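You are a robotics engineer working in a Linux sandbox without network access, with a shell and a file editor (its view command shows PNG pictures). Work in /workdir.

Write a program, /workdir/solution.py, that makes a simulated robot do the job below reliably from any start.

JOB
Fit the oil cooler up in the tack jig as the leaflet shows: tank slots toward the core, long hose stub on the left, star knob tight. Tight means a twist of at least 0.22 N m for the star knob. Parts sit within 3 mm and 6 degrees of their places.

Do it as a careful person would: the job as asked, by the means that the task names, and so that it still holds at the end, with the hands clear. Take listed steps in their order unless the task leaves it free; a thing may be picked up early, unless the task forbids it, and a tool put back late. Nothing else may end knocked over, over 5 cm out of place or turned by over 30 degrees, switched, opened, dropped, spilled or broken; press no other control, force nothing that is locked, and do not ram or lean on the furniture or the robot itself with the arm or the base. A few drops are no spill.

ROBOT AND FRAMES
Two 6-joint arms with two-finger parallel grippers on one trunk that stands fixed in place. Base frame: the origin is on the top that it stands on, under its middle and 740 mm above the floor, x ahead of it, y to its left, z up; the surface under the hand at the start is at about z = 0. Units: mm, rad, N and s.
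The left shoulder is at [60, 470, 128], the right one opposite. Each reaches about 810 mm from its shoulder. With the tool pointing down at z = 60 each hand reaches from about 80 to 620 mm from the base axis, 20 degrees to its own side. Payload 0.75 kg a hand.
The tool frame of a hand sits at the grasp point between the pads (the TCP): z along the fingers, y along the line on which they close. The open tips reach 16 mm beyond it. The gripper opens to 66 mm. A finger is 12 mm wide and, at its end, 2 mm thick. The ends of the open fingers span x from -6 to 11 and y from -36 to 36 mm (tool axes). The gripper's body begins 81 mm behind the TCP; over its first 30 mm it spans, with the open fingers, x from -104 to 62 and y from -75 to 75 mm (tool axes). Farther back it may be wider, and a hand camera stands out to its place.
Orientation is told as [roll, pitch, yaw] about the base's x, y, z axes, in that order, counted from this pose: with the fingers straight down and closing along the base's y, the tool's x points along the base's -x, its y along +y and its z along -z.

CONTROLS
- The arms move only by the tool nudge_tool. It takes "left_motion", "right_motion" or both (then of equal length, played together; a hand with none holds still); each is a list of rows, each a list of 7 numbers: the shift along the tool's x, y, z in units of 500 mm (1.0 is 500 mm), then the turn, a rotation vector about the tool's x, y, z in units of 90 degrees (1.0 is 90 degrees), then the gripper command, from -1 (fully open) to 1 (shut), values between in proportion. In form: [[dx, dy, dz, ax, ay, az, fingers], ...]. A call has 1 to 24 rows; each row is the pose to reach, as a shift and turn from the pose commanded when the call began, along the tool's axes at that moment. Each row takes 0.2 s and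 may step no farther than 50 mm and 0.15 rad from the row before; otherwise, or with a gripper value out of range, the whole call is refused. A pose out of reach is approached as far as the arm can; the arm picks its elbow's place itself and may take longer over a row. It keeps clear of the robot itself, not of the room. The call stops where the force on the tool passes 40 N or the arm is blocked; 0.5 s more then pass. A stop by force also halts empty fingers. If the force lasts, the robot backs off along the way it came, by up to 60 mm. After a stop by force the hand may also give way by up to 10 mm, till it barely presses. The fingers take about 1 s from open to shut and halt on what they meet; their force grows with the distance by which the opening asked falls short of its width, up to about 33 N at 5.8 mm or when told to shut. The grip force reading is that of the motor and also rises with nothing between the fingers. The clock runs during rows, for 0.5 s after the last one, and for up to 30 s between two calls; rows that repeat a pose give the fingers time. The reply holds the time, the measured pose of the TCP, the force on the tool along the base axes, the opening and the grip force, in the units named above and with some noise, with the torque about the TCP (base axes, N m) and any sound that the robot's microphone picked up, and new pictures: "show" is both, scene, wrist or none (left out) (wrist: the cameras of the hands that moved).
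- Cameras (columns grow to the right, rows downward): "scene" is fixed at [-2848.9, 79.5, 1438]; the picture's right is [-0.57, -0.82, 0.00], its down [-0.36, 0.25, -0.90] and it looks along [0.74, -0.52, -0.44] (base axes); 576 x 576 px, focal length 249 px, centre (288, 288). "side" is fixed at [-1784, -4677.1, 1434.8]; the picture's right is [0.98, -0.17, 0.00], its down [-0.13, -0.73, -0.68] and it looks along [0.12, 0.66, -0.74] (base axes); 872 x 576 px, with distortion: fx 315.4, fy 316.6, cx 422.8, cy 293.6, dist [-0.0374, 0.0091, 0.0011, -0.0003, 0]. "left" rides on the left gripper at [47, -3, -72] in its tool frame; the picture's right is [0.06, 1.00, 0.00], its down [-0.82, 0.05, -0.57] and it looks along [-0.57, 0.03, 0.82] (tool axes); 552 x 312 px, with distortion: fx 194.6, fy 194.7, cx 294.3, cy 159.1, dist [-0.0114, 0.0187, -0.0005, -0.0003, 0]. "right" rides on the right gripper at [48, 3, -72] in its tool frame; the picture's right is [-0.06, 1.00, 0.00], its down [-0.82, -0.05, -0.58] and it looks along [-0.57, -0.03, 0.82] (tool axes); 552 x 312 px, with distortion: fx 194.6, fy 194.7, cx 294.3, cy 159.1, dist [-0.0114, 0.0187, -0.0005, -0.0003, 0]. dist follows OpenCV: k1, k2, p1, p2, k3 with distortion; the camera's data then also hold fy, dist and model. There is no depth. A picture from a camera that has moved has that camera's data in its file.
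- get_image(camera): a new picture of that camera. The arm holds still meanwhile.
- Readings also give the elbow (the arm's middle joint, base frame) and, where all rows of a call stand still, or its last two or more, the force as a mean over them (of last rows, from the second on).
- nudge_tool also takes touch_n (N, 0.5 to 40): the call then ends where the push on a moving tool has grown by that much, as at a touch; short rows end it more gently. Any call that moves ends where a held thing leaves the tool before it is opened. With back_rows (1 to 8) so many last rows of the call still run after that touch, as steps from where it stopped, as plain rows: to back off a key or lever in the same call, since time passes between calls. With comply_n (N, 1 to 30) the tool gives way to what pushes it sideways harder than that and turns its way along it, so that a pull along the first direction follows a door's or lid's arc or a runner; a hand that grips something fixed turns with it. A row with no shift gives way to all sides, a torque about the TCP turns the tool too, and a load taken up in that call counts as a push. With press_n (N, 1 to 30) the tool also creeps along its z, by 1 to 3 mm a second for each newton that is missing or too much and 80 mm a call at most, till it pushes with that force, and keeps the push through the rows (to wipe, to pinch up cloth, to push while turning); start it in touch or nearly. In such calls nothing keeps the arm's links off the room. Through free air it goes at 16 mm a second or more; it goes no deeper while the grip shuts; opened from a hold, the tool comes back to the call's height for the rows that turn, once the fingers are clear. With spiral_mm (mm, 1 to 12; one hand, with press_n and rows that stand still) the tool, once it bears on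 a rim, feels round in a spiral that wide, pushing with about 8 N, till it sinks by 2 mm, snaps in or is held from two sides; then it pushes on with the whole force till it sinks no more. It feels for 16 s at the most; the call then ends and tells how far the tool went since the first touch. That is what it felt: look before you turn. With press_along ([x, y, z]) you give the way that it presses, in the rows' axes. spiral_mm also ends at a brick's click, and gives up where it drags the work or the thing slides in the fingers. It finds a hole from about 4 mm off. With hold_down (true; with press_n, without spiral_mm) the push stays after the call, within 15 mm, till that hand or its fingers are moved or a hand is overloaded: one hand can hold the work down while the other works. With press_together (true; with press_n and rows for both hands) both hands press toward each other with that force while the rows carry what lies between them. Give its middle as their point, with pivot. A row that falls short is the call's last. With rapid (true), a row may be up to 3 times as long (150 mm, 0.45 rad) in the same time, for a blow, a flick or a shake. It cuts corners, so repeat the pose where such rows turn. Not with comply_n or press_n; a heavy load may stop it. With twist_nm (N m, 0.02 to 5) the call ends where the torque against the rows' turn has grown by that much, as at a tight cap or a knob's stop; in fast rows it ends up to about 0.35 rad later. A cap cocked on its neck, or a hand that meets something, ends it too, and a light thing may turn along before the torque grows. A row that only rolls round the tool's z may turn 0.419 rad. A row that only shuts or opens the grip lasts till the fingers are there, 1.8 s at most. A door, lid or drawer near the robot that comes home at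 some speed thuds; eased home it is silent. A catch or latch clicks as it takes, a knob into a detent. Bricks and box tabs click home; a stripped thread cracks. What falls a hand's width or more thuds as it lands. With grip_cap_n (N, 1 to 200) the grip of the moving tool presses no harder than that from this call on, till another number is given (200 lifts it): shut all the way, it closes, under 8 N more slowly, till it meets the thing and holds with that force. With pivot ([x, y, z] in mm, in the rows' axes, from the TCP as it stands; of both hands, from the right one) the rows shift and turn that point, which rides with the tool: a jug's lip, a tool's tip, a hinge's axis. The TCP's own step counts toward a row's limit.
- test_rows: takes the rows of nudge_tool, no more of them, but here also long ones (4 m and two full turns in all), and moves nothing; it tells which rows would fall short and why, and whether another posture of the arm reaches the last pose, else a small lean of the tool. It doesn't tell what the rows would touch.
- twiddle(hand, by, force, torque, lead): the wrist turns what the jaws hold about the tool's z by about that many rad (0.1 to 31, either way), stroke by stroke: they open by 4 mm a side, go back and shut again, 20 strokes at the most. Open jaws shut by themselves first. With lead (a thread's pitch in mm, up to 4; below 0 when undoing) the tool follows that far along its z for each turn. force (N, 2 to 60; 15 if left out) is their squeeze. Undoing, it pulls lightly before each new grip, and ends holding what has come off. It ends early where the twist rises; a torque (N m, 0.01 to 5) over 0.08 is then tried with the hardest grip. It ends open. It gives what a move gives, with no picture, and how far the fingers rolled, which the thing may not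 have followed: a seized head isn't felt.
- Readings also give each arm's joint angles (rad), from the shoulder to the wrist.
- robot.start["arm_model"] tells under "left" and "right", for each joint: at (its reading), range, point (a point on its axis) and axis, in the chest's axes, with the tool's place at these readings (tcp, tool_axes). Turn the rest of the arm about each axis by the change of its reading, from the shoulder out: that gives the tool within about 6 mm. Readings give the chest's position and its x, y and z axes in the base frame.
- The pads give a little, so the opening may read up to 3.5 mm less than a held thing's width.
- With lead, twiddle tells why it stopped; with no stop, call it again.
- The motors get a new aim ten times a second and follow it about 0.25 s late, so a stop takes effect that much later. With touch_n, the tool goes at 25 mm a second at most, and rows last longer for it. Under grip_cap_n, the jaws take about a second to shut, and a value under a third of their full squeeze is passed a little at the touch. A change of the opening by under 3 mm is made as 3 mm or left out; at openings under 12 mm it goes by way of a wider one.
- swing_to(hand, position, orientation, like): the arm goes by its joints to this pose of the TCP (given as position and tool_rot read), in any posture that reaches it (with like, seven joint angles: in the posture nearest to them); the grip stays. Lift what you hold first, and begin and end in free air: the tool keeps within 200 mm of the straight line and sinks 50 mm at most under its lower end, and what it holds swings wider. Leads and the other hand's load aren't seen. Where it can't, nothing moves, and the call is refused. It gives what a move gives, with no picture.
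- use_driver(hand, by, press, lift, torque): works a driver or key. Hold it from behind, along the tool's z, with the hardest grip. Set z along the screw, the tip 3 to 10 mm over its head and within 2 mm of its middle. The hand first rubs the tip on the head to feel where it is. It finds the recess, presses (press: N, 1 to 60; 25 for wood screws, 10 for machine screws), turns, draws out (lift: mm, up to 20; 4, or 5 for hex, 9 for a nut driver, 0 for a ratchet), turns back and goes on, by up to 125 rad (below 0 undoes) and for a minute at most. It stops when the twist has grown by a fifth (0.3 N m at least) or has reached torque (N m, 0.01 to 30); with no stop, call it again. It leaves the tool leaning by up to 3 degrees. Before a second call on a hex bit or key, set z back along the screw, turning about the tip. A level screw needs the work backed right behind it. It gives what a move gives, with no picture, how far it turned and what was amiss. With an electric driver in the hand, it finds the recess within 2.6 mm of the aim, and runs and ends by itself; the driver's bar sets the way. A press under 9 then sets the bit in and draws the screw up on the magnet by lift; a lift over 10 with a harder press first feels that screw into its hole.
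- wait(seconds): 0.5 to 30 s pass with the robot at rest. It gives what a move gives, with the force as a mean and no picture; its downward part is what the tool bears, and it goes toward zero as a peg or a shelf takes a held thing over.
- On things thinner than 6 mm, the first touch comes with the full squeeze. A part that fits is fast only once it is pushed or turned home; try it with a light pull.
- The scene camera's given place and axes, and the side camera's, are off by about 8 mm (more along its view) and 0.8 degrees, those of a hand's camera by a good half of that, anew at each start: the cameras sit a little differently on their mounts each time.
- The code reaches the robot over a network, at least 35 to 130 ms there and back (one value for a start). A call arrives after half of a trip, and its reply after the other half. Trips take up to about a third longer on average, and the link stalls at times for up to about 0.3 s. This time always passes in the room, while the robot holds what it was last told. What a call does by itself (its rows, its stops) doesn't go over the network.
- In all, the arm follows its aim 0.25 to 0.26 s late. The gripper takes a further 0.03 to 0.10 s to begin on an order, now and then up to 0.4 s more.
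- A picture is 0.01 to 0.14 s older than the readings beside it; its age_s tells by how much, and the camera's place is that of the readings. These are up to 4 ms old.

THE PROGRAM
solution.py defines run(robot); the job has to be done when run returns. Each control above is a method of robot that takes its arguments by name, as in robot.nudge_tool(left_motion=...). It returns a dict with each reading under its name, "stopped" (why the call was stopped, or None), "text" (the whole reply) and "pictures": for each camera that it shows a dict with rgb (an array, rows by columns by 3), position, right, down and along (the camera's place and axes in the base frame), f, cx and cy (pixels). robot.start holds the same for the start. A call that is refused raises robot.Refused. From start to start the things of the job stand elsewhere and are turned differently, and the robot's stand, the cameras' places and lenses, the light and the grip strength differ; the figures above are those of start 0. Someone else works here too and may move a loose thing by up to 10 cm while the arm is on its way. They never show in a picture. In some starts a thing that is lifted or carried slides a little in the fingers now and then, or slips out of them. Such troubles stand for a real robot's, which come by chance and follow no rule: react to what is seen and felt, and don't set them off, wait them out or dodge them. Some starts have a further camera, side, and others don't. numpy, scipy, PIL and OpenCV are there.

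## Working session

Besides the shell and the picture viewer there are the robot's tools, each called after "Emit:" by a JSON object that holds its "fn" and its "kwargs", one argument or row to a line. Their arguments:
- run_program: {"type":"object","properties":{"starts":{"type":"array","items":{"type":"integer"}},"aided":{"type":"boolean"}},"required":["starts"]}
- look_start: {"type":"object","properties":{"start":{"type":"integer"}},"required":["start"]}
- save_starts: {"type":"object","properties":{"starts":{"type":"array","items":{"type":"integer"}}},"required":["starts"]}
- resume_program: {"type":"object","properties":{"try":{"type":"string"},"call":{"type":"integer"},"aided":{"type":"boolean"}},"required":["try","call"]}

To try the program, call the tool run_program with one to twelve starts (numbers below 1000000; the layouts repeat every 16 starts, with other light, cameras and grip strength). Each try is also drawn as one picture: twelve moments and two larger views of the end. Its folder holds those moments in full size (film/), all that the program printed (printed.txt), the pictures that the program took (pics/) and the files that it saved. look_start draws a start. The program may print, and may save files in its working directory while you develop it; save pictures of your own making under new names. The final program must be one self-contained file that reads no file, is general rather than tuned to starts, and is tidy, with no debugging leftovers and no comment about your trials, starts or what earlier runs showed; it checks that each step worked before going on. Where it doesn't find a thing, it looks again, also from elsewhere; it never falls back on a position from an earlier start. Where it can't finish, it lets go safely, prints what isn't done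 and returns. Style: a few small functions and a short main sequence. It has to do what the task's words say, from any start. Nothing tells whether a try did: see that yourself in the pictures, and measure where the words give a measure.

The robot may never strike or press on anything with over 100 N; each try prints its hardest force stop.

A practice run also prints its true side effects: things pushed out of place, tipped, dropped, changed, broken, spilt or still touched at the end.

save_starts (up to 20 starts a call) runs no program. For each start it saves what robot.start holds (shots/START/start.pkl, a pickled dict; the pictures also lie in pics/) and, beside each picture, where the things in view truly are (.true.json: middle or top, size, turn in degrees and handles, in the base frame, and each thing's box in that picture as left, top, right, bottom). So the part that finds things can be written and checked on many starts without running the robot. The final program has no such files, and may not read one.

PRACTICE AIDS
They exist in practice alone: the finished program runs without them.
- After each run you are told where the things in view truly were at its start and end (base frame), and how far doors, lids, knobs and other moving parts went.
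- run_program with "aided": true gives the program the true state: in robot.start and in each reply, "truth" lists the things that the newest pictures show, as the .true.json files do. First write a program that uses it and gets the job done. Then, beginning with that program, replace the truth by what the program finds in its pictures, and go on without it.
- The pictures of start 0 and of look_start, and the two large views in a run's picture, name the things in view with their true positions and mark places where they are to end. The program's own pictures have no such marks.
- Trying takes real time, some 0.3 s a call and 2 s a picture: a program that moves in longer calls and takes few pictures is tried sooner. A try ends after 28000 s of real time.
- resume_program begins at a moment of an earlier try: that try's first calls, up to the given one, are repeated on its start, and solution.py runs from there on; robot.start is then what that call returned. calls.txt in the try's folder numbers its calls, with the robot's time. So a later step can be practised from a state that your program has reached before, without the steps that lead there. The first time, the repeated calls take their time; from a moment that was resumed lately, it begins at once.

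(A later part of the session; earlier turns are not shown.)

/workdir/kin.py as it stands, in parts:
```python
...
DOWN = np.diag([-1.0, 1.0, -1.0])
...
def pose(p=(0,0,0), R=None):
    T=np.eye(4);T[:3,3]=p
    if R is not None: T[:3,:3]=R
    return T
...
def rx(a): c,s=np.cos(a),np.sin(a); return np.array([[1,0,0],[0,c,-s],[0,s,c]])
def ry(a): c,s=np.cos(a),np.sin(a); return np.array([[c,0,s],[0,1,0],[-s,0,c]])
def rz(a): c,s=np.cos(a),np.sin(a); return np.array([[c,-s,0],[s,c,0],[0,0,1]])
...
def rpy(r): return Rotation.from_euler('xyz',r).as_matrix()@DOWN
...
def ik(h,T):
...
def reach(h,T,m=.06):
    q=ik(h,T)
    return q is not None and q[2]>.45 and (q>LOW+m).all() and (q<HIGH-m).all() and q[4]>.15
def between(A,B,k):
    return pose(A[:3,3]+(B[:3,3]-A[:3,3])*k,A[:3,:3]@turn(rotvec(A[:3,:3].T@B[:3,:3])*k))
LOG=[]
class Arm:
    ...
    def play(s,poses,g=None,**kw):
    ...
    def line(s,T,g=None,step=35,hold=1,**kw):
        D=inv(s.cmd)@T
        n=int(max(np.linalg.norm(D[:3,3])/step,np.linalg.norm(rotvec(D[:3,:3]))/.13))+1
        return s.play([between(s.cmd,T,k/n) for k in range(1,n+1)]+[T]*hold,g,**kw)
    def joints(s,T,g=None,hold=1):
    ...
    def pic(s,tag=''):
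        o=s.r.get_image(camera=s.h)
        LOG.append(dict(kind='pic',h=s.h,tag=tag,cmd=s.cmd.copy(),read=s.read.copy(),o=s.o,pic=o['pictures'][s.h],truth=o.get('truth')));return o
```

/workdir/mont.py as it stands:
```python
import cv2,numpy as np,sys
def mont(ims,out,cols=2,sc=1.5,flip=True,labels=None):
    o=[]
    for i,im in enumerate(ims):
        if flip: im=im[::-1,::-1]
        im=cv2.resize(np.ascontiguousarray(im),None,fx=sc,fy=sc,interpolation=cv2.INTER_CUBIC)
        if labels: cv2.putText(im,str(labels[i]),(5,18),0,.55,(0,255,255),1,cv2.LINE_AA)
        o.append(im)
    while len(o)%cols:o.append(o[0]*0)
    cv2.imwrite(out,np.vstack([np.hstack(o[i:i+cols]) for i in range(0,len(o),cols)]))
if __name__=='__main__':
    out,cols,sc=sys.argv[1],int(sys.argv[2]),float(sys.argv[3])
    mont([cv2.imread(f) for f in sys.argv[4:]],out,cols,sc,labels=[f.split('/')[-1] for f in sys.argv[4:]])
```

```bash
cd /workdir; python3 -c "
from kin import *
import pickle,glob
np.set_printoptions(suppress=True,linewidth=200)
L=pickle.load(open(sorted(glob.glob('runs/*/log.pkl'))[-1],'rb'))
for h in ('left','right'):
  M=[l for l in L if l['h']==h]
  q0=ik(h,M[0 if h=='left' else 1]['cmd'])
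  for i,l in enumerate(M):
    if h=='right' and i<50 and i%3: continue
    a,b=ik(h,l['cmd']),ik(h,l['read'])
    print(h[0],l['o']['t'],((a-q0)*1000).round(0)[[0,3]],((b-a)*1000).round(0),(l['read']-l['cmd'])[:3,3].round(1),l['o'][h+'_ft_force'])
"; python3 -c "import matplotlib; print(matplotlib.__version__)"
```

```text
l 5.9 [0. 0.] [4. 8. 5. 4. 4. 1.] [ 1.3  2.5 -4.5] [-2.7, 4.5, -1.0]
l 7.5 [ 0. -0.] [ 1.  8.  5.  4.  3. -2.] [ 0.2  1.8 -4.9] [-1.0, 1.9, -0.3]
l 8.3 [2. 5.] [-1. 11.  4. -1. -2. -6.] [-0.6 -0.1 -5.7] [2.3, -3.2, 3.0]
l 9.1 [ 5. 10.] [-2. 14.  4. -5. -4. -0.] [-1.4 -1.2 -6.8] [1.8, -3.5, 2.0]
l 9.9 [ 8. 15.] [-0. 15. 11. -5. -9. -3.] [-1.1 -0.3 -9.5] [2.3, -4.4, -0.1]
l 10.7 [10. 20.] [-3. 18.  7. -3. -4. -6.] [-1.6 -0.8 -9.6] [1.7, -2.8, 0.0]
l 11.5 [12. 25.] [-2. 21.  5. -3. -5. -2.] [ -0.9  -1.2 -10.1] [2.0, -5.8, 0.6]
l 12.3 [15. 30.] [-3. 23.  5. -1. -4. -6.] [ -0.9  -1.1 -10.9] [3.6, -6.0, 0.6]
l 13.1 [18. 35.] [-5. 25.  3. -0.  2. -2.] [ -1.8  -0.9 -11. ] [2.5, -3.7, -0.1]
l 13.9 [20. 40.] [-2. 24.  3. -6. -4. -2.] [ -1.2  -1.8 -10.6] [3.9, -6.7, 0.9]
l 14.7 [22. 45.] [-5. 23.  3. -2. -6. -8.] [ -1.4  -2.3 -10.4] [3.2, -6.6, 1.0]
l 15.5 [25. 50.] [-1. 26.  1. -2.  4. -0.] [ -0.9  -0.4 -10.7] [1.3, -2.7, -1.2]
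l 16.3 [28. 55.] [-4. 29. -2. -5.  0. -6.] [ -1.4  -2.7 -11. ] [4.2, -7.1, 0.7]
l 17.1 [30. 60.] [ -6.  25.   1.  -2.  -6. -10.] [ -1.3  -3.  -10.7] [3.4, -5.9, -0.3]
l 17.9 [28. 55.] [-3. 23.  3.  2. -1. -5.] [ -0.2  -0.8 -10.3] [2.7, -5.2, 1.6]
l 18.6 [25. 50.] [ 0. 20.  6.  6.  2.  1.] [ 0.7  1.7 -9.8] [-0.1, -1.2, -0.3]
l 19.5 [22. 45.] [ 2. 17.  9.  1.  1.  5.] [ 0.3  2.  -9.4] [0.3, -0.6, -0.9]
l 20.2 [20. 40.] [ 1. 16.  9.  5.  6. -2.] [ 0.   3.2 -8.9] [-2.7, 4.8, -2.0]
l 21.1 [18. 35.] [ 4. 13.  8. -1.  9.  4.] [-0.3  3.6 -7.4] [-2.8, 4.5, -1.2]
l 21.9 [15. 30.] [ 0. 12.  7.  1.  8.  5.] [-1.   2.6 -6.8] [-2.6, 6.4, -1.6]
l 22.6 [12. 25.] [ 1.  9.  9.  4.  3. -0.] [-0.   2.7 -6.2] [0.4, 0.3, 1.0]
l 23.4 [10. 20.] [ 1.  7. 12.  4.  6.  3.] [-0.7  3.9 -6.5] [-3.1, 5.2, -1.5]
l 24.3 [ 8. 15.] [-0.  7. 13.  7.  1. -3.] [-0.2  3.4 -6.5] [-0.3, 1.5, 0.0]
l 25.1 [ 5. 10.] [ 1.  5. 16.  4.  3.  1.] [-1.1  4.5 -6.8] [-2.9, 5.4, -2.3]
l 25.9 [2. 5.] [-0.  4. 17.  7. -0.  3.] [-0.7  4.1 -6.9] [-1.3, 4.5, -0.6]
l 26.6 [ 0. -0.] [-2.  7. 12.  6.  6. -4.] [-1.5  3.6 -6.5] [-3.7, 5.3, -1.6]
l 27.5 [-2. -5.] [-2.  6. 14.  5.  4. -1.] [-1.7  3.4 -6.6] [-0.7, 2.6, -0.4]
l 28.3 [ -5. -10.] [-0.  5. 15.  4.  5. -3.] [-1.4  4.2 -6.6] [-1.7, 5.9, -1.5]
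l 29.1 [ -8. -15.] [-1.  4. 17.  8. -2. -1.] [-0.7  3.6 -6.7] [-1.9, 3.2, -0.3]
l 29.9 [-10. -20.] [ 1.  3. 18.  6.  2.  3.] [-0.9  4.6 -6.8] [-2.9, 4.4, -1.0]
l 30.7 [-12. -25.] [ 2.  6. 13.  6.  6. -1.] [-0.3  4.5 -6.4] [-3.1, 6.3, -1.8]
l 31.5 [-15. -30.] [-0.  6. 10.  6.  7.  1.] [-0.8  3.6 -5.6] [-1.5, 4.0, -0.6]
l 32.2 [-18. -35.] [ 1.  8. 10.  5. 10. -1.] [-0.6  4.4 -6.7] [-1.8, 6.3, -2.0]
l 33.0 [-20. -40.] [ 0.  7. 11.  8.  9.  3.] [-0.6  4.5 -6.4] [-2.6, 6.0, -1.8]
l 33.9 [-22. -45.] [ 2.  5. 14.  1.  5.  3.] [-0.8  4.2 -6.3] [-2.0, 3.3, 0.7]
l 34.8 [-25. -50.] [ 3.  8. 13.  3.  5.  5.] [ 0.2  4.4 -7.3] [-1.4, 3.7, -0.6]
l 35.6 [-28. -55.] [ 3.  7. 15.  5.  6.  1.] [ 0.2  5.1 -7.8] [-3.3, 6.0, -1.4]
l 36.4 [-30. -60.] [ 5.  8. 14.  3. -0.  5.] [ 0.9  3.8 -7.7] [-1.4, 3.2, -0.2]
l 37.1 [-28. -55.] [ 2.  9. 14. -4. -9.  1.] [-0.2  1.3 -7.9] [-2.1, 4.3, -1.7]
l 38.0 [-25. -50.] [ 0. 13.  9. -3. -6.  2.] [-0.5  0.2 -8. ] [-1.3, 2.2, 0.2]
l 38.8 [-22. -45.] [-3. 16.  5.  1. -3. -4.] [-1.2 -0.4 -8.4] [-0.7, 0.7, -1.2]
l 39.6 [-20. -40.] [-5. 18.  4.  1. -8. -3.] [-1.  -1.8 -8.9] [1.0, -2.6, 0.9]
l 40.4 [-18. -35.] [-1. 19.  4. -1. -2. -2.] [-0.5 -0.3 -9.3] [2.2, -2.8, -0.7]
l 41.2 [-15. -30.] [-1. 22.  4. -6. -6. -5.] [ -1.1  -1.6 -10.8] [2.3, -6.9, 0.4]
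l 42.0 [-12. -25.] [-1. 23.  4. -6. -5.  1.] [ -0.9  -1.4 -11.4] [3.1, -6.7, 1.6]
l 42.8 [-10. -20.] [-1. 27.  5. -1. -7. -2.] [ -0.2  -1.4 -13.1] [4.2, -7.1, 1.1]
l 43.6 [ -8. -15.] [ 0. 27.  5. -5. -5.  0.] [ -0.3  -1.  -13. ] [4.8, -7.6, -0.1]
l 44.4 [ -5. -10.] [ -0.  24.   7.  -7. -11.  -3.] [ -0.5  -1.9 -12.1] [3.7, -7.3, 0.3]
l 45.2 [-2. -5.] [ 0. 27.  4. -5. -4.  0.] [ -0.5  -1.2 -12.3] [1.9, -4.4, -1.4]
l 46.0 [ 0. -0.] [-1. 29.  2. -2. -8. -2.] [  0.5  -2.3 -12.8] [3.7, -6.9, 0.3]
l 46.8 [-30. -60.] [ 3.  8. 10.  6. 11.  9.] [ 0.1  4.9 -6.7] [-2.1, 5.2, -1.8]
l 47.6 [ 0. -0.] [ -2.  28.   5.  -7. -11.  -8.] [ -0.9  -2.7 -13.1] [2.3, -6.9, 0.9]
l 52.8 [0. 0.] [-4. 16. 10. -1. -7. -8.] [-1.8 -0.5 -9.6] [-0.6, 1.5, -1.4]
l 53.6 [0. 0.] [-3. 16.  9. -1. -7. -8.] [-1.5 -0.4 -9.5] [-0.9, 1.3, -0.4]
l 54.4 [0. 0.] [-3. 16.  9. -1. -7. -8.] [-1.5 -0.4 -9.5] [-0.8, -0.3, -1.3]
l 59.6 [0. 0.] [ -6.   6.  24.  -3. -10.  -7.] [-4.4  1.6 -9.7] [-0.7, 3.2, -2.7]
l 60.4 [30. 60.] [ -4.  21.  14.  -6. -13.  -5.] [ -2.3  -1.4 -12.9] [4.1, -5.6, 0.2]
l 61.3 [ 0. -0.] [-5.  8. 12.  5.  9. -4.] [-2.8  3.4 -7. ] [-3.1, 5.0, -1.3]
l 66.5 [0. 0.] [  1.  18.  13.  -5. -10.  -1.] [ -0.8   0.1 -11.2] [2.2, -3.4, 0.6]
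l 69.2 [0. 0.] [ 1. 17. 13. -4. -9. -0.] [ -0.8   0.4 -11.1] [1.5, -3.1, 0.4]
l 71.8 [0. 0.] [ 1. 17. 13. -4. -8. -0.] [ -0.8   0.6 -11. ] [1.6, -3.3, -0.9]
l 74.4 [0. 0.] [ 1. 16. 14. -4. -8.  0.] [ -0.7   0.8 -10.9] [0.8, -3.8, -0.6]
l 77.0 [0. 0.] [ 2. 16. 14. -4. -8.  0.] [ -0.7   1.  -10.8] [1.4, -2.4, -0.7]
l 79.6 [0. 0.] [ 2. 15. 15. -4. -8.  1.] [ -0.7   1.2 -10.7] [1.3, -2.4, 0.4]
l 82.2 [0. 0.] [ 2. 15. 15. -4. -8.  1.] [ -0.6   1.3 -10.6] [0.8, -2.0, -0.7]
l 85.4 [345.  -0.] [-4. 13. -1.  2.  3.  3.] [ 0.5 -1.2 -3.1] [2.7, -3.8, 2.2]
r 2.6 [-387.   -0.] [-6. -4.  7.  6. -1. -7.] [-1.  -1.3 -1. ] [3.5, 2.9, 3.9]
r 91.1 [2. 5.] [-0.  8.  9. -3. -5. -3.] [ 0.2 -1.2 -6. ] [0.5, 1.1, 1.0]
r 93.5 [10. 20.] [-2. 15.  5. -3. -7. -7.] [ 1.7 -0.3 -8.4] [2.3, 4.3, 0.8]
r 95.9 [18. 35.] [-2. 23.  2. -4. -1.  0.] [  1.6  -0.5 -10.8] [2.1, 6.1, 0.1]
r 98.3 [25. 50.] [-3. 30. -0. -7. -1. -3.] [  2.7  -0.4 -13.2] [2.3, 5.3, -0.5]
r 100.7 [28. 55.] [-0. 28.  4.  2.  2. -1.] [ -0.8  -0.6 -13.4] [4.0, 7.3, 1.3]
r 103.1 [20. 40.] [ 2. 21.  8. -0.  3.  2.] [ -1.8  -1.7 -11.7] [1.1, 2.9, -1.0]
r 105.8 [12. 25.] [ 3. 11. 14.  3.  4.  6.] [-3.5 -2.7 -9.2] [-1.7, -3.9, -0.7]
r 108.2 [ 5. 10.] [ 1.  7. 11. -1.  1. -1.] [-1.6 -2.4 -6.6] [-1.7, -3.5, -0.3]
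r 110.6 [-2. -5.] [ 2.  8. 11.  0.  7.  3.] [-2.7 -3.  -6.9] [-2.7, -6.2, -0.9]
r 113.0 [-10. -20.] [ 2.  9.  8. -1.  8.  3.] [-2.1 -2.7 -6.6] [-2.7, -6.1, -2.2]
r 115.4 [-18. -35.] [ 0.  6. 13.  0.  6.  4.] [-2.  -3.8 -6.6] [-3.0, -4.9, -0.6]
r 117.8 [-25. -50.] [ 1.  4. 13.  3.  5.  0.] [-2.8 -3.1 -5.9] [-2.1, -3.8, 0.5]
r 120.3 [-28. -55.] [-0. 11.  9. -2.  0. -4.] [-0.6 -1.9 -7.8] [-1.3, -4.2, 0.3]
r 122.7 [-20. -40.] [-1. 18.  3. -5. -6. -2.] [ 1.6  0.  -9.1] [2.1, 3.9, 1.1]
r 125.1 [-12. -25.] [-2. 26. -4. -3. -1. -5.] [  2.2   0.7 -10.9] [2.0, 4.7, 0.9]
r 127.5 [ -5. -10.] [-3. 31.  2. -3. -2. -1.] [  1.7  -0.5 -14.6] [3.9, 6.5, -0.5]
r 129.1 [0. 0.] [ 0. 30.  6. -6. -8.  1.] [  1.2  -0.  -15.4] [3.2, 7.3, -0.4]
r 129.9 [-30. -60.] [-1. 11.  5.  2. 14.  2.] [-1.5 -3.6 -6.8] [-2.2, -6.4, -0.9]
r 130.7 [0. 0.] [-2. 40. -8. -3. -3. -9.] [  2.7   1.9 -16.1] [4.3, 7.3, -0.1]
r 136.1 [ 0. -0.] [-3. 20.  3. -7. -5. -2.] [  2.8  -0.6 -10. ] [1.9, 3.6, 1.6]
r 136.8 [ 0. -0.] [-4. 20.  4. -2. -4. -3.] [  1.9  -0.8 -10.2] [1.5, 1.5, -0.3]
r 137.7 [ 0. -0.] [-4. 20.  4. -2. -4. -3.] [  1.9  -0.8 -10.2] [0.8, 1.9, 0.5]
r 142.9 [ 0. -0.] [ -3.  20.   8.  -1. -10.  -6.] [  1.7  -0.5 -11.6] [1.5, 2.7, -1.1]
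r 143.7 [30. 60.] [ 4. 32. -1. -5. -8. -3.] [  0.4   2.4 -13.9] [3.4, 7.9, 0.1]
r 144.5 [ 0. -0.] [ 5.  8. 12.  5.  6.  9.] [-4.8 -2.1 -7.1] [-2.6, -6.2, -1.0]
r 149.7 [ 0. -0.] [-1. 16.  6. -6.  1. -1.] [ 1.  -1.9 -9.1] [-1.3, -3.2, -1.2]
r 152.3 [ 0. -0.] [-1. 15.  6. -5. -1. -1.] [ 0.9 -1.7 -8.9] [-0.9, -2.8, -1.3]
r 154.9 [ 0. -0.] [-1. 16.  5. -5.  0. -1.] [ 0.9 -1.5 -8.7] [-0.9, -2.1, -1.0]
r 157.5 [ 0. -0.] [-1. 16.  4. -5.  1. -0.] [ 0.8 -1.4 -8.6] [-1.1, -2.4, -0.2]
r 160.1 [ 0. -0.] [-1. 16.  3. -5.  2. -1.] [ 0.9 -1.3 -8.3] [-0.9, -1.1, -0.3]
r 162.7 [ 0. -0.] [-1. 16.  2. -5.  2. -1.] [ 0.8 -1.2 -8.2] [-0.9, -1.5, -0.9]
r 165.4 [ 0. -0.] [-0. 17.  2. -5.  2. -1.] [ 0.7 -1.1 -8.2] [-0.6, -1.0, 0.1]
r 168.6 [-387.   -0.] [ 4. 15.  4. -0. -6. -3.] [ 1.   2.2 -5.1] [3.0, 2.9, 2.8]Traceback (most recent call last):
  File "<string>", line 1, in <module>
    import matplotlib; print(matplotlib.__version__)
    ^^^^^^^^^^^^^^^^^
ModuleNotFoundError: No module named 'matplotlib'
```

```bash
cd /workdir; cat > solution.py <<'EOF'
import sys;sys.path.insert(0,'/workdir')
from kin import *
import pickle,json
rng=np.random.default_rng(0)
GP=[[x,y*s,z] for s in(1,-1) for x,y,z in ([-6,35,16],[11,35,16],[-12,45,-15],[17,45,-15],[-20,60,-50],[25,60,-50],[-104,75,-81],[62,75,-81],[0,75,-81],[-104,0,-81],[62,0,-60],[-50,75,-81])]
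GP=np.array(GP,float)
def clear(T,things,m=14):
    P=GP@T[:3,:3].T+T[:3,3]
    if P[:,2].min()<m+8 or P[:,0].max()>600: return False
    for t in things:
        Q=(P-t['centre'])@rz(np.radians(t['yaw']))
        sz=np.array(t['size'])/2
        if t['name']=='tack jig':
            if ((np.abs(Q[:,:2])<sz[:2]+m).all(1)&(P[:,2]<40+m)).any():return False
            if ((np.abs(Q[:,0])<12+m+10)&(Q[:,1]>0)&(Q[:,1]<67+m)&(P[:,2]<125+m)).any():return False
        elif (np.abs(Q)<sz+m).all(1).any(): return False
    return True
def visit(A,T,tag):
    up=A.cmd.copy();up[:3,3]-=up[:3,2]*40;up[2,3]=max(up[2,3],150)
    if A.cmd[2,3]<150 and reach(A.h,up):A.line(up,hold=0)
    U=T.copy();U[:3,3]-=U[:3,2]*40;U[2,3]=max(U[2,3],160)
    if T[2,3]<150:
        A.joints(U,hold=0);A.line(T,hold=2)
    else:A.joints(T,hold=2)
    A.pic(tag)
def ok(h,T,things):
    U=T.copy();U[:3,3]-=U[:3,2]*40;U[2,3]=max(U[2,3],160)
    return reach(h,T,.1) and reach(h,U,.1) and all(clear(between(T,U,k),things) for k in(0,.3,.6,1)) and abs(ik(h,T)[3])<1.4
def orbit(A,things,tag,c,n,dist,spread=0,tilt=(-35,15)):
    V=[]
    for i in range(n):
        for k in range(300):
            yaw=(i+rng.uniform(-.3,.3)*(1+k/30))*2*np.pi/n
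            R=rz(yaw)@ry(np.radians(rng.uniform(*tilt)))@rx(np.radians(rng.uniform(-10,10)))@DOWN
            d=dist[0]+(dist[1]-dist[0])*(rng.uniform() if spread else k/300)
            T=pose(np.array(c)+[0,rng.uniform(-spread,spread),0]-R@[5+.0*d,0,d],R)
            if ok(A.h,T,things): V.append(T);break
    V.sort(key=lambda T:ik(A.h,T)[5])
    for T in V: visit(A,T,tag)
def run(robot):
  try:
    things=[t for t in json.load(open('/workdir/shots/3/pics/000_left.true.json'))['things']]
    L=Arm(robot,'left');R=Arm(robot,'right')
    R.joints(pose([200,-380,250],DOWN))
    for i in (0,2,3,6,7):
        t=things[i];orbit(L,things,t['name'],t['centre'],6,(45+t['size'][2]/2,160))
    orbit(L,things,'jig',[271,50,30],14,(70,200),80)
    L.line(pose(L.cmd[:3,3]*[1,1,0]+[0,0,200],L.cmd[:3,:3]))
    L.joints(pose([200,380,250],DOWN))
    for i in (1,4,5,8,9):
        t=things[i];orbit(R,things,t['name'],t['centre'],6,(45+t['size'][2]/2,160))
    orbit(R,things,'jig',[271,0,30],12,(70,200),60)
    R.line(pose(R.cmd[:3,3]*[1,1,0]+[0,0,200],R.cmd[:3,:3]))
    R.joints(pose([280,-130,190],rpy([0,-1.0,np.pi/2])))
    for yaw in (0,np.pi/2,-np.pi/2):
        L.joints(pose([280,80,200],rpy([0,0,yaw])),g=-1,hold=3);R.pic('grip')
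    for g in (-.5,0,.5,1):
        L.play([L.cmd]*5,g=g);L.pic('fingers');R.play([R.cmd]*5,g=g);R.pic('fingers')
  finally:
    pickle.dump(LOG,open('log.pkl','wb'))
EOF
```

```text
(no output)
```

Emit:
{"fn": "run_program", "kwargs": {
  "starts": [3],
  "aided": true
}}

```text
start 3: the program ran to its end; ended at 499 s after 345 calls; force stops 0; side effects: none; picture: runs/007_start3/film.png
truly, at the start (base frame, mm): small core middle [506.0, 381.0, 43.0], turned -18.0 degrees; hold-down strap middle [487.0, -15.0, 5.0], turned -34.0 degrees; foot plate middle [429.0, 204.0, 8.0], turned 148.0 degrees; slotted tank middle [343.0, 335.0, 38.0], turned 81.0 degrees; foot plate middle [426.0, -154.0, 8.0], turned 172.0 degrees; slotted tank middle [310.0, -160.0, 38.0], turned -135.0 degrees; tank lid middle [432.0, 94.0, 6.0], turned 138.0 degrees; long hose stub middle [230.0, 271.0, 22.0], turned 132.0 degrees; short threaded boss middle [446.0, -237.0, 12.0], turned -129.0 degrees; star knob middle [200.0, -169.0, 14.0], turned 125.0 degrees; tack jig middle [271.0, 50.0, 61.0], turned -90.0 degrees; leaflet middle [711.0, -5.0, 133.0], turned -90.0 degrees
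truly, at the end (base frame, mm): small core middle [506.0, 381.0, 43.0], turned -18.0 degrees; hold-down strap middle [487.0, -15.0, 5.0], turned -34.0 degrees; foot plate middle [429.0, 204.0, 8.0], turned 148.0 degrees; slotted tank middle [343.0, 335.0, 38.0], turned 81.0 degrees; tank lid middle [204.0, 343.0, 6.0], turned -74.0 degrees; slotted tank middle [310.0, -160.0, 38.0], turned -135.0 degrees; tank lid middle [432.0, 94.0, 6.0], turned 138.0 degrees; long hose stub middle [230.0, 271.0, 22.0], turned 132.0 degrees; tack jig middle [271.0, 50.0, 61.0], turned -90.0 degrees; wide fin middle [247.0, -495.0, 5.0], turned -90.0 degrees; wide fin middle [332.0, -495.0, 5.0], turned -90.0 degrees; narrow fin middle [407.0, -495.0, 5.0], turned -90.0 degrees; leaflet middle [711.0, -5.0, 133.0], turned -90.0 degrees
```

```bash
cd /workdir; cat > show.py <<'EOF'
import pickle,sys,numpy as np
from mont import mont
def pics(run): return [l for l in pickle.load(open(f'/workdir/runs/{run}/log.pkl','rb')) if l['kind']=='pic']
if __name__=='__main__':
    P=pics(sys.argv[1]); idx=eval(sys.argv[2]) ; cols=int(sys.argv[3]); sc=float(sys.argv[4])
    crop=eval(sys.argv[5]) if len(sys.argv)>5 else (0,552,0,312)
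    mont([P[i]['pic']['rgb'][crop[2]:crop[3],crop[0]:crop[1],::-1] for i in idx],'/workdir/tmp/a.png',cols,sc,labels=[f"{i} {P[i]['h'][0]} {P[i]['tag']}" for i in idx])
EOF
python3 -c "
from show import *
P=pics('007_start3');print([(i,p['tag']) for i,p in enumerate(P)])"
```

```text
[(0, 'small core'), (1, 'small core'), (2, 'small core'), (3, 'small core'), (4, 'small core'), (5, 'small core'), (6, 'foot plate'), (7, 'foot plate'), (8, 'foot plate'), (9, 'foot plate'), (10, 'foot plate'), (11, 'foot plate'), (12, 'slotted tank'), (13, 'slotted tank'), (14, 'slotted tank'), (15, 'slotted tank'), (16, 'slotted tank'), (17, 'slotted tank'), (18, 'tank lid'), (19, 'tank lid'), (20, 'tank lid'), (21, 'tank lid'), (22, 'tank lid'), (23, 'tank lid'), (24, 'long hose stub'), (25, 'long hose stub'), (26, 'long hose stub'), (27, 'long hose stub'), (28, 'long hose stub'), (29, 'long hose stub'), (30, 'jig'), (31, 'jig'), (32, 'jig'), (33, 'jig'), (34, 'jig'), (35, 'jig'), (36, 'jig'), (37, 'jig'), (38, 'jig'), (39, 'jig'), (40, 'jig'), (41, 'jig'), (42, 'jig'), (43, 'jig'), (44, 'hold-down strap'), (45, 'hold-down strap'), (46, 'hold-down strap'), (47, 'hold-down strap'), (48, 'hold-down strap'), (49, 'hold-down strap'), (50, 'foot plate'), (51, 'foot plate'), (52, 'foot plate'), (53, 'foot plate'), (54, 'foot plate'), (55, 'foot plate'), (56, 'slotted tank'), (57, 'slotted tank'), (58, 'slotted tank'), (59, 'slotted tank'), (60, 'slotted tank'), (61, 'slotted tank'), (62, 'short threaded boss'), (63, 'short threaded boss'), (64, 'short threaded boss'), (65, 'short threaded boss'), (66, 'short threaded boss'), (67, 'short threaded boss'), (68, 'star knob'), (69, 'star knob'), (70, 'star knob'), (71, 'star knob'), (72, 'star knob'), (73, 'star knob'), (74, 'jig'), (75, 'jig'), (76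, 'jig'), (77, 'jig'), (78, 'jig'), (79, 'jig'), (80, 'jig'), (81, 'jig'), (82, 'jig'), (83, 'jig'), (84, 'jig'), (85, 'jig'), (86, 'grip'), (87, 'grip'), (88, 'grip'), (89, 'fingers'), (90, 'fingers'), (91, 'fingers'), (92, 'fingers'), (93, 'fingers'), (94, 'fingers'), (95, 'fingers'), (96, 'fingers')]
```

```bash
cd /workdir; python3 show.py 007_start3 "[6,7,8,9,10,11,18,19,20,21,22,23]" 4 3 "(214,374,55,185)"; cp tmp/a.png tmp/a1.png; python3 show.py 007_start3 "[24,25,26,27,62,63,64,65,68,69,70,71]" 4 3 "(214,374,55,185)"; cp tmp/a.png tmp/a2.png;python3 show.py 007_start3 "[0,1,2,12,13,14,15,16,44,45,46,47]" 4 2 "(174,414,20,220)"; cp tmp/a.png tmp/a3.png
```

```text
(no output)
```

View /workdir/tmp/a1.png

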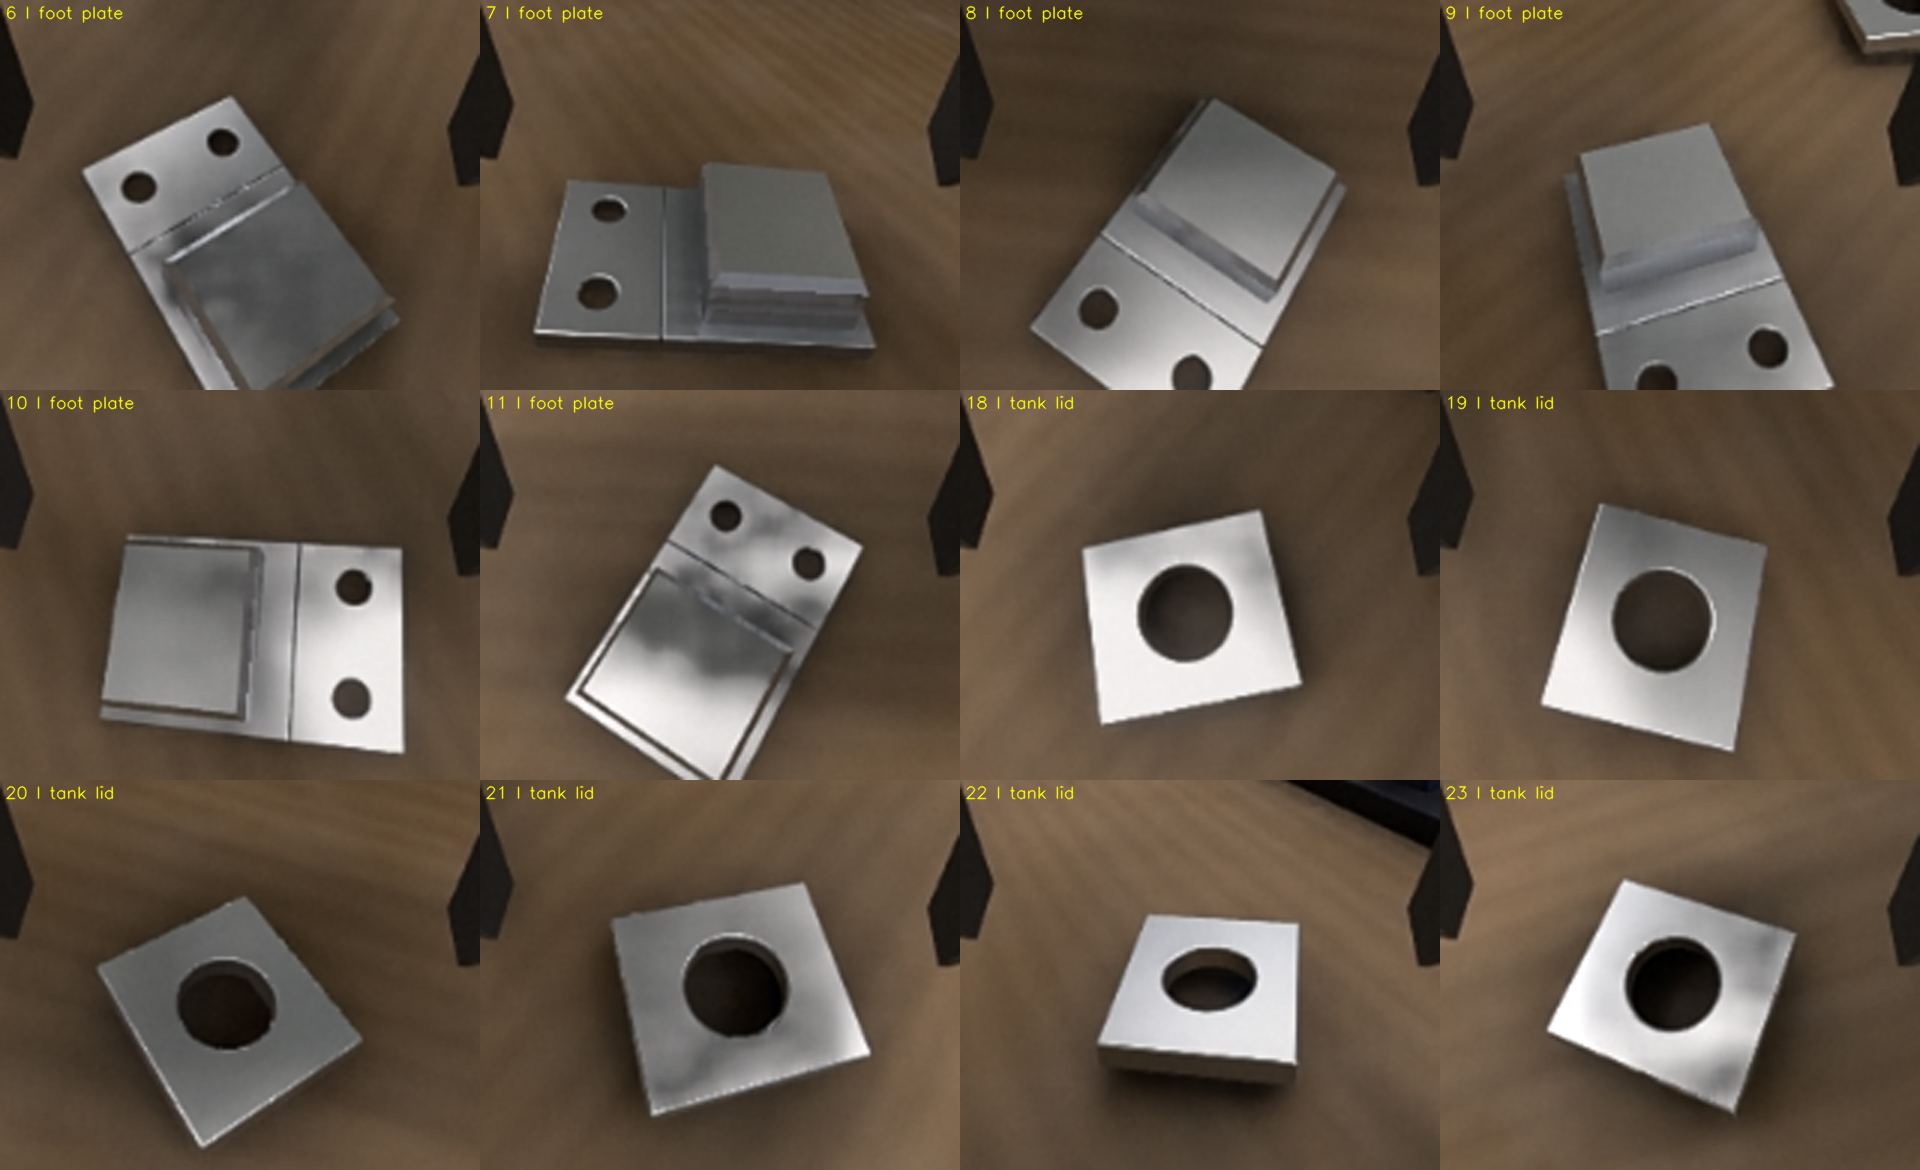

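View /workdir/tmp/a2.png

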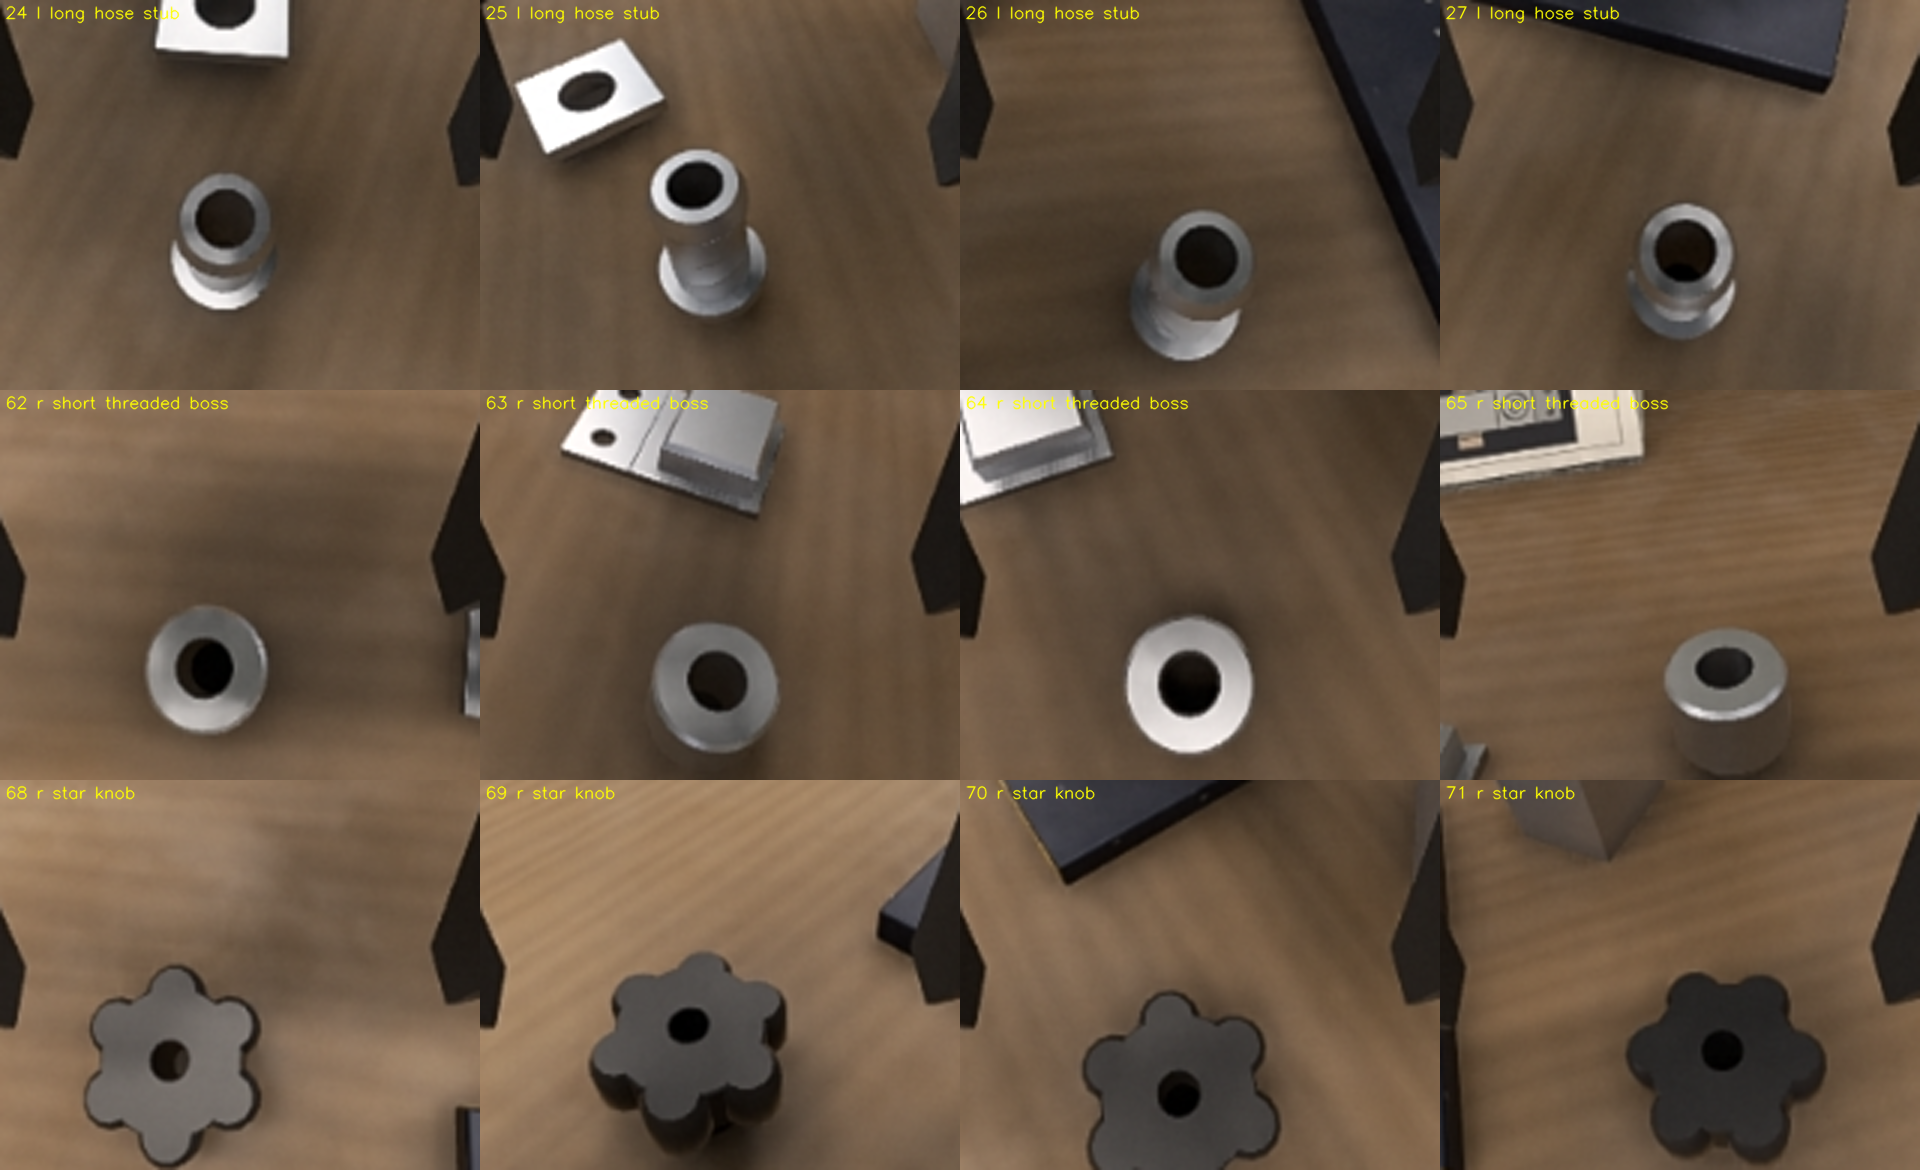

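View /workdir/tmp/a3.png

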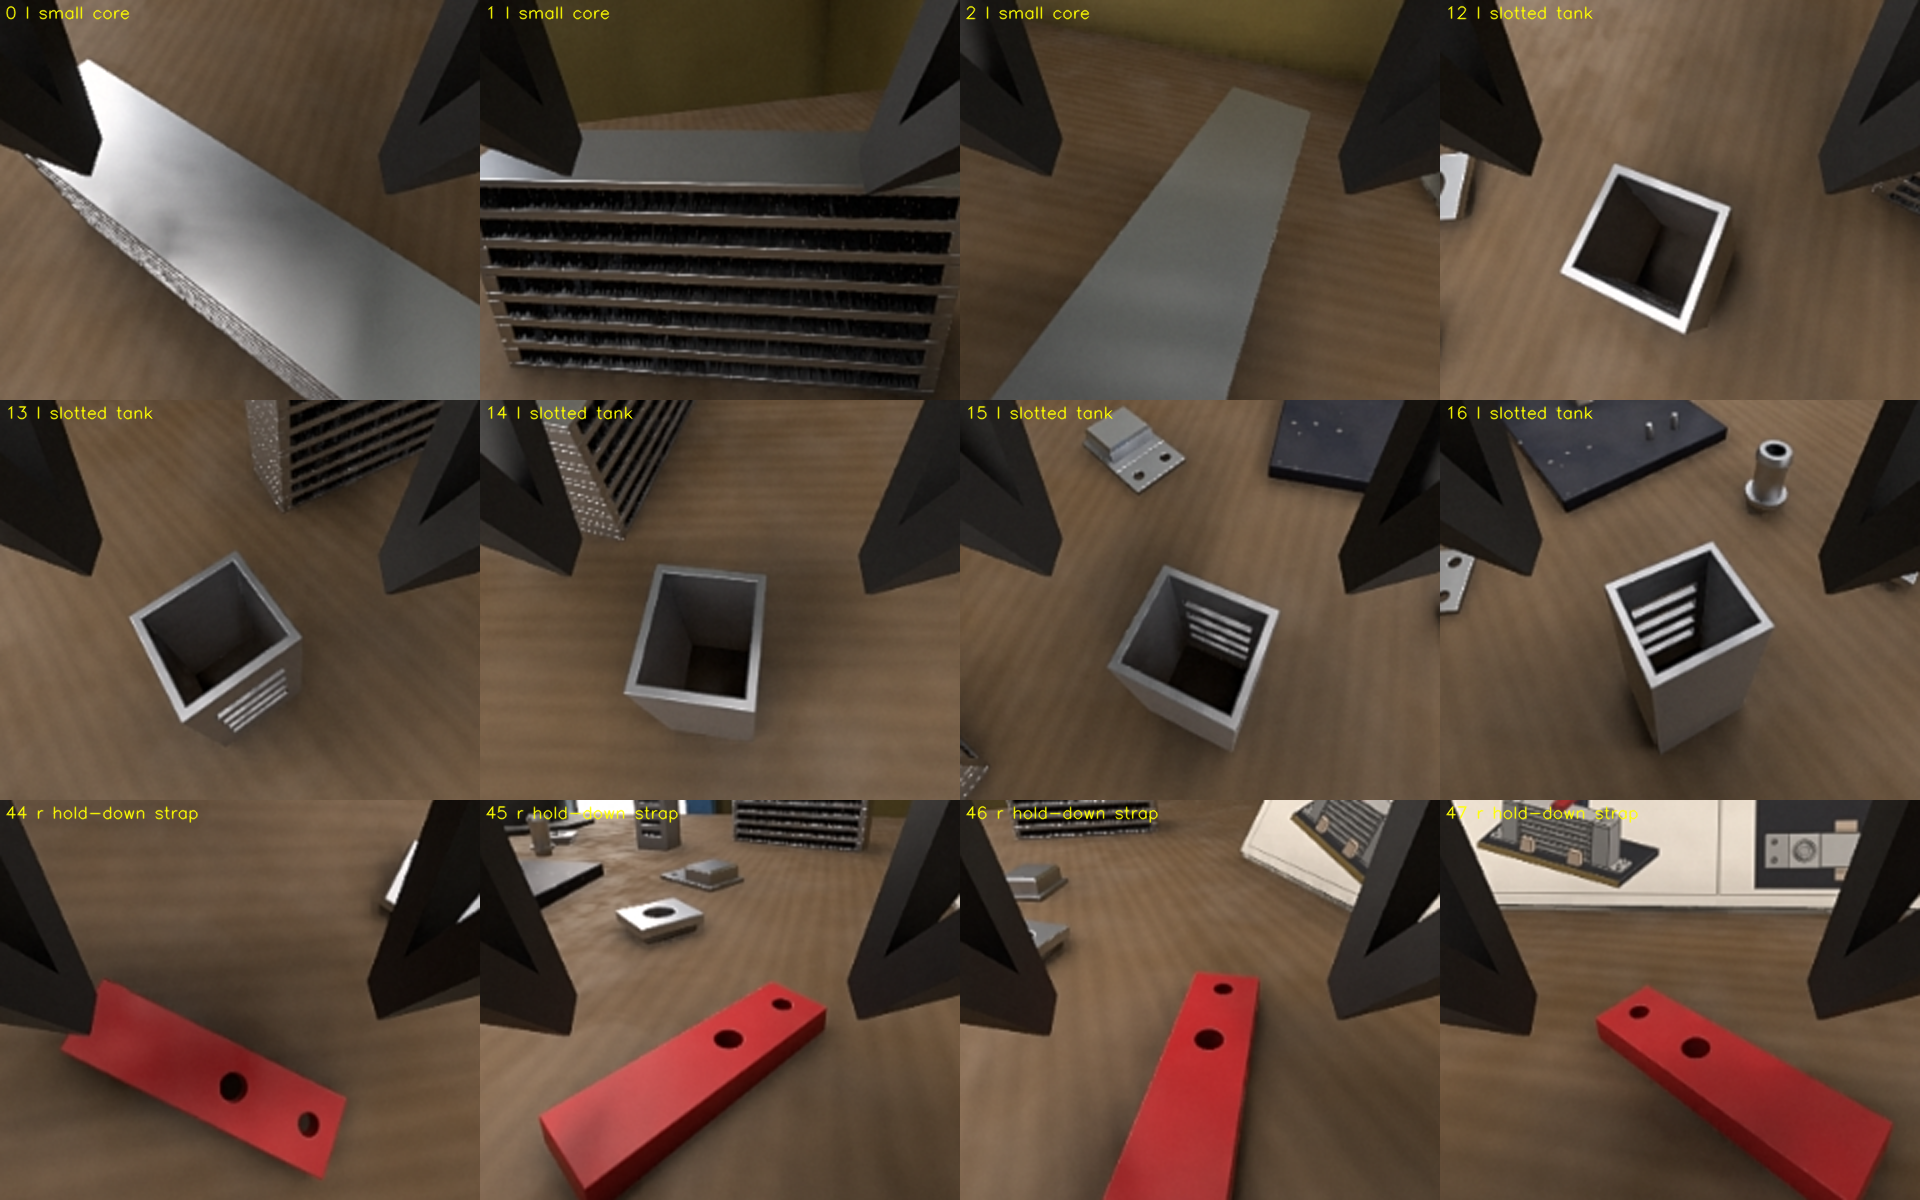

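```bash
cd /workdir; python3 show.py 007_start3 "[30,33,35,38,41,43,76,80,84,86,87,88]" 3 1.2; cp tmp/a.png tmp/a1.png; python3 show.py 007_start3 "[89,90,91,92,95,96]" 3 1.1
```

```text
(no output)
```

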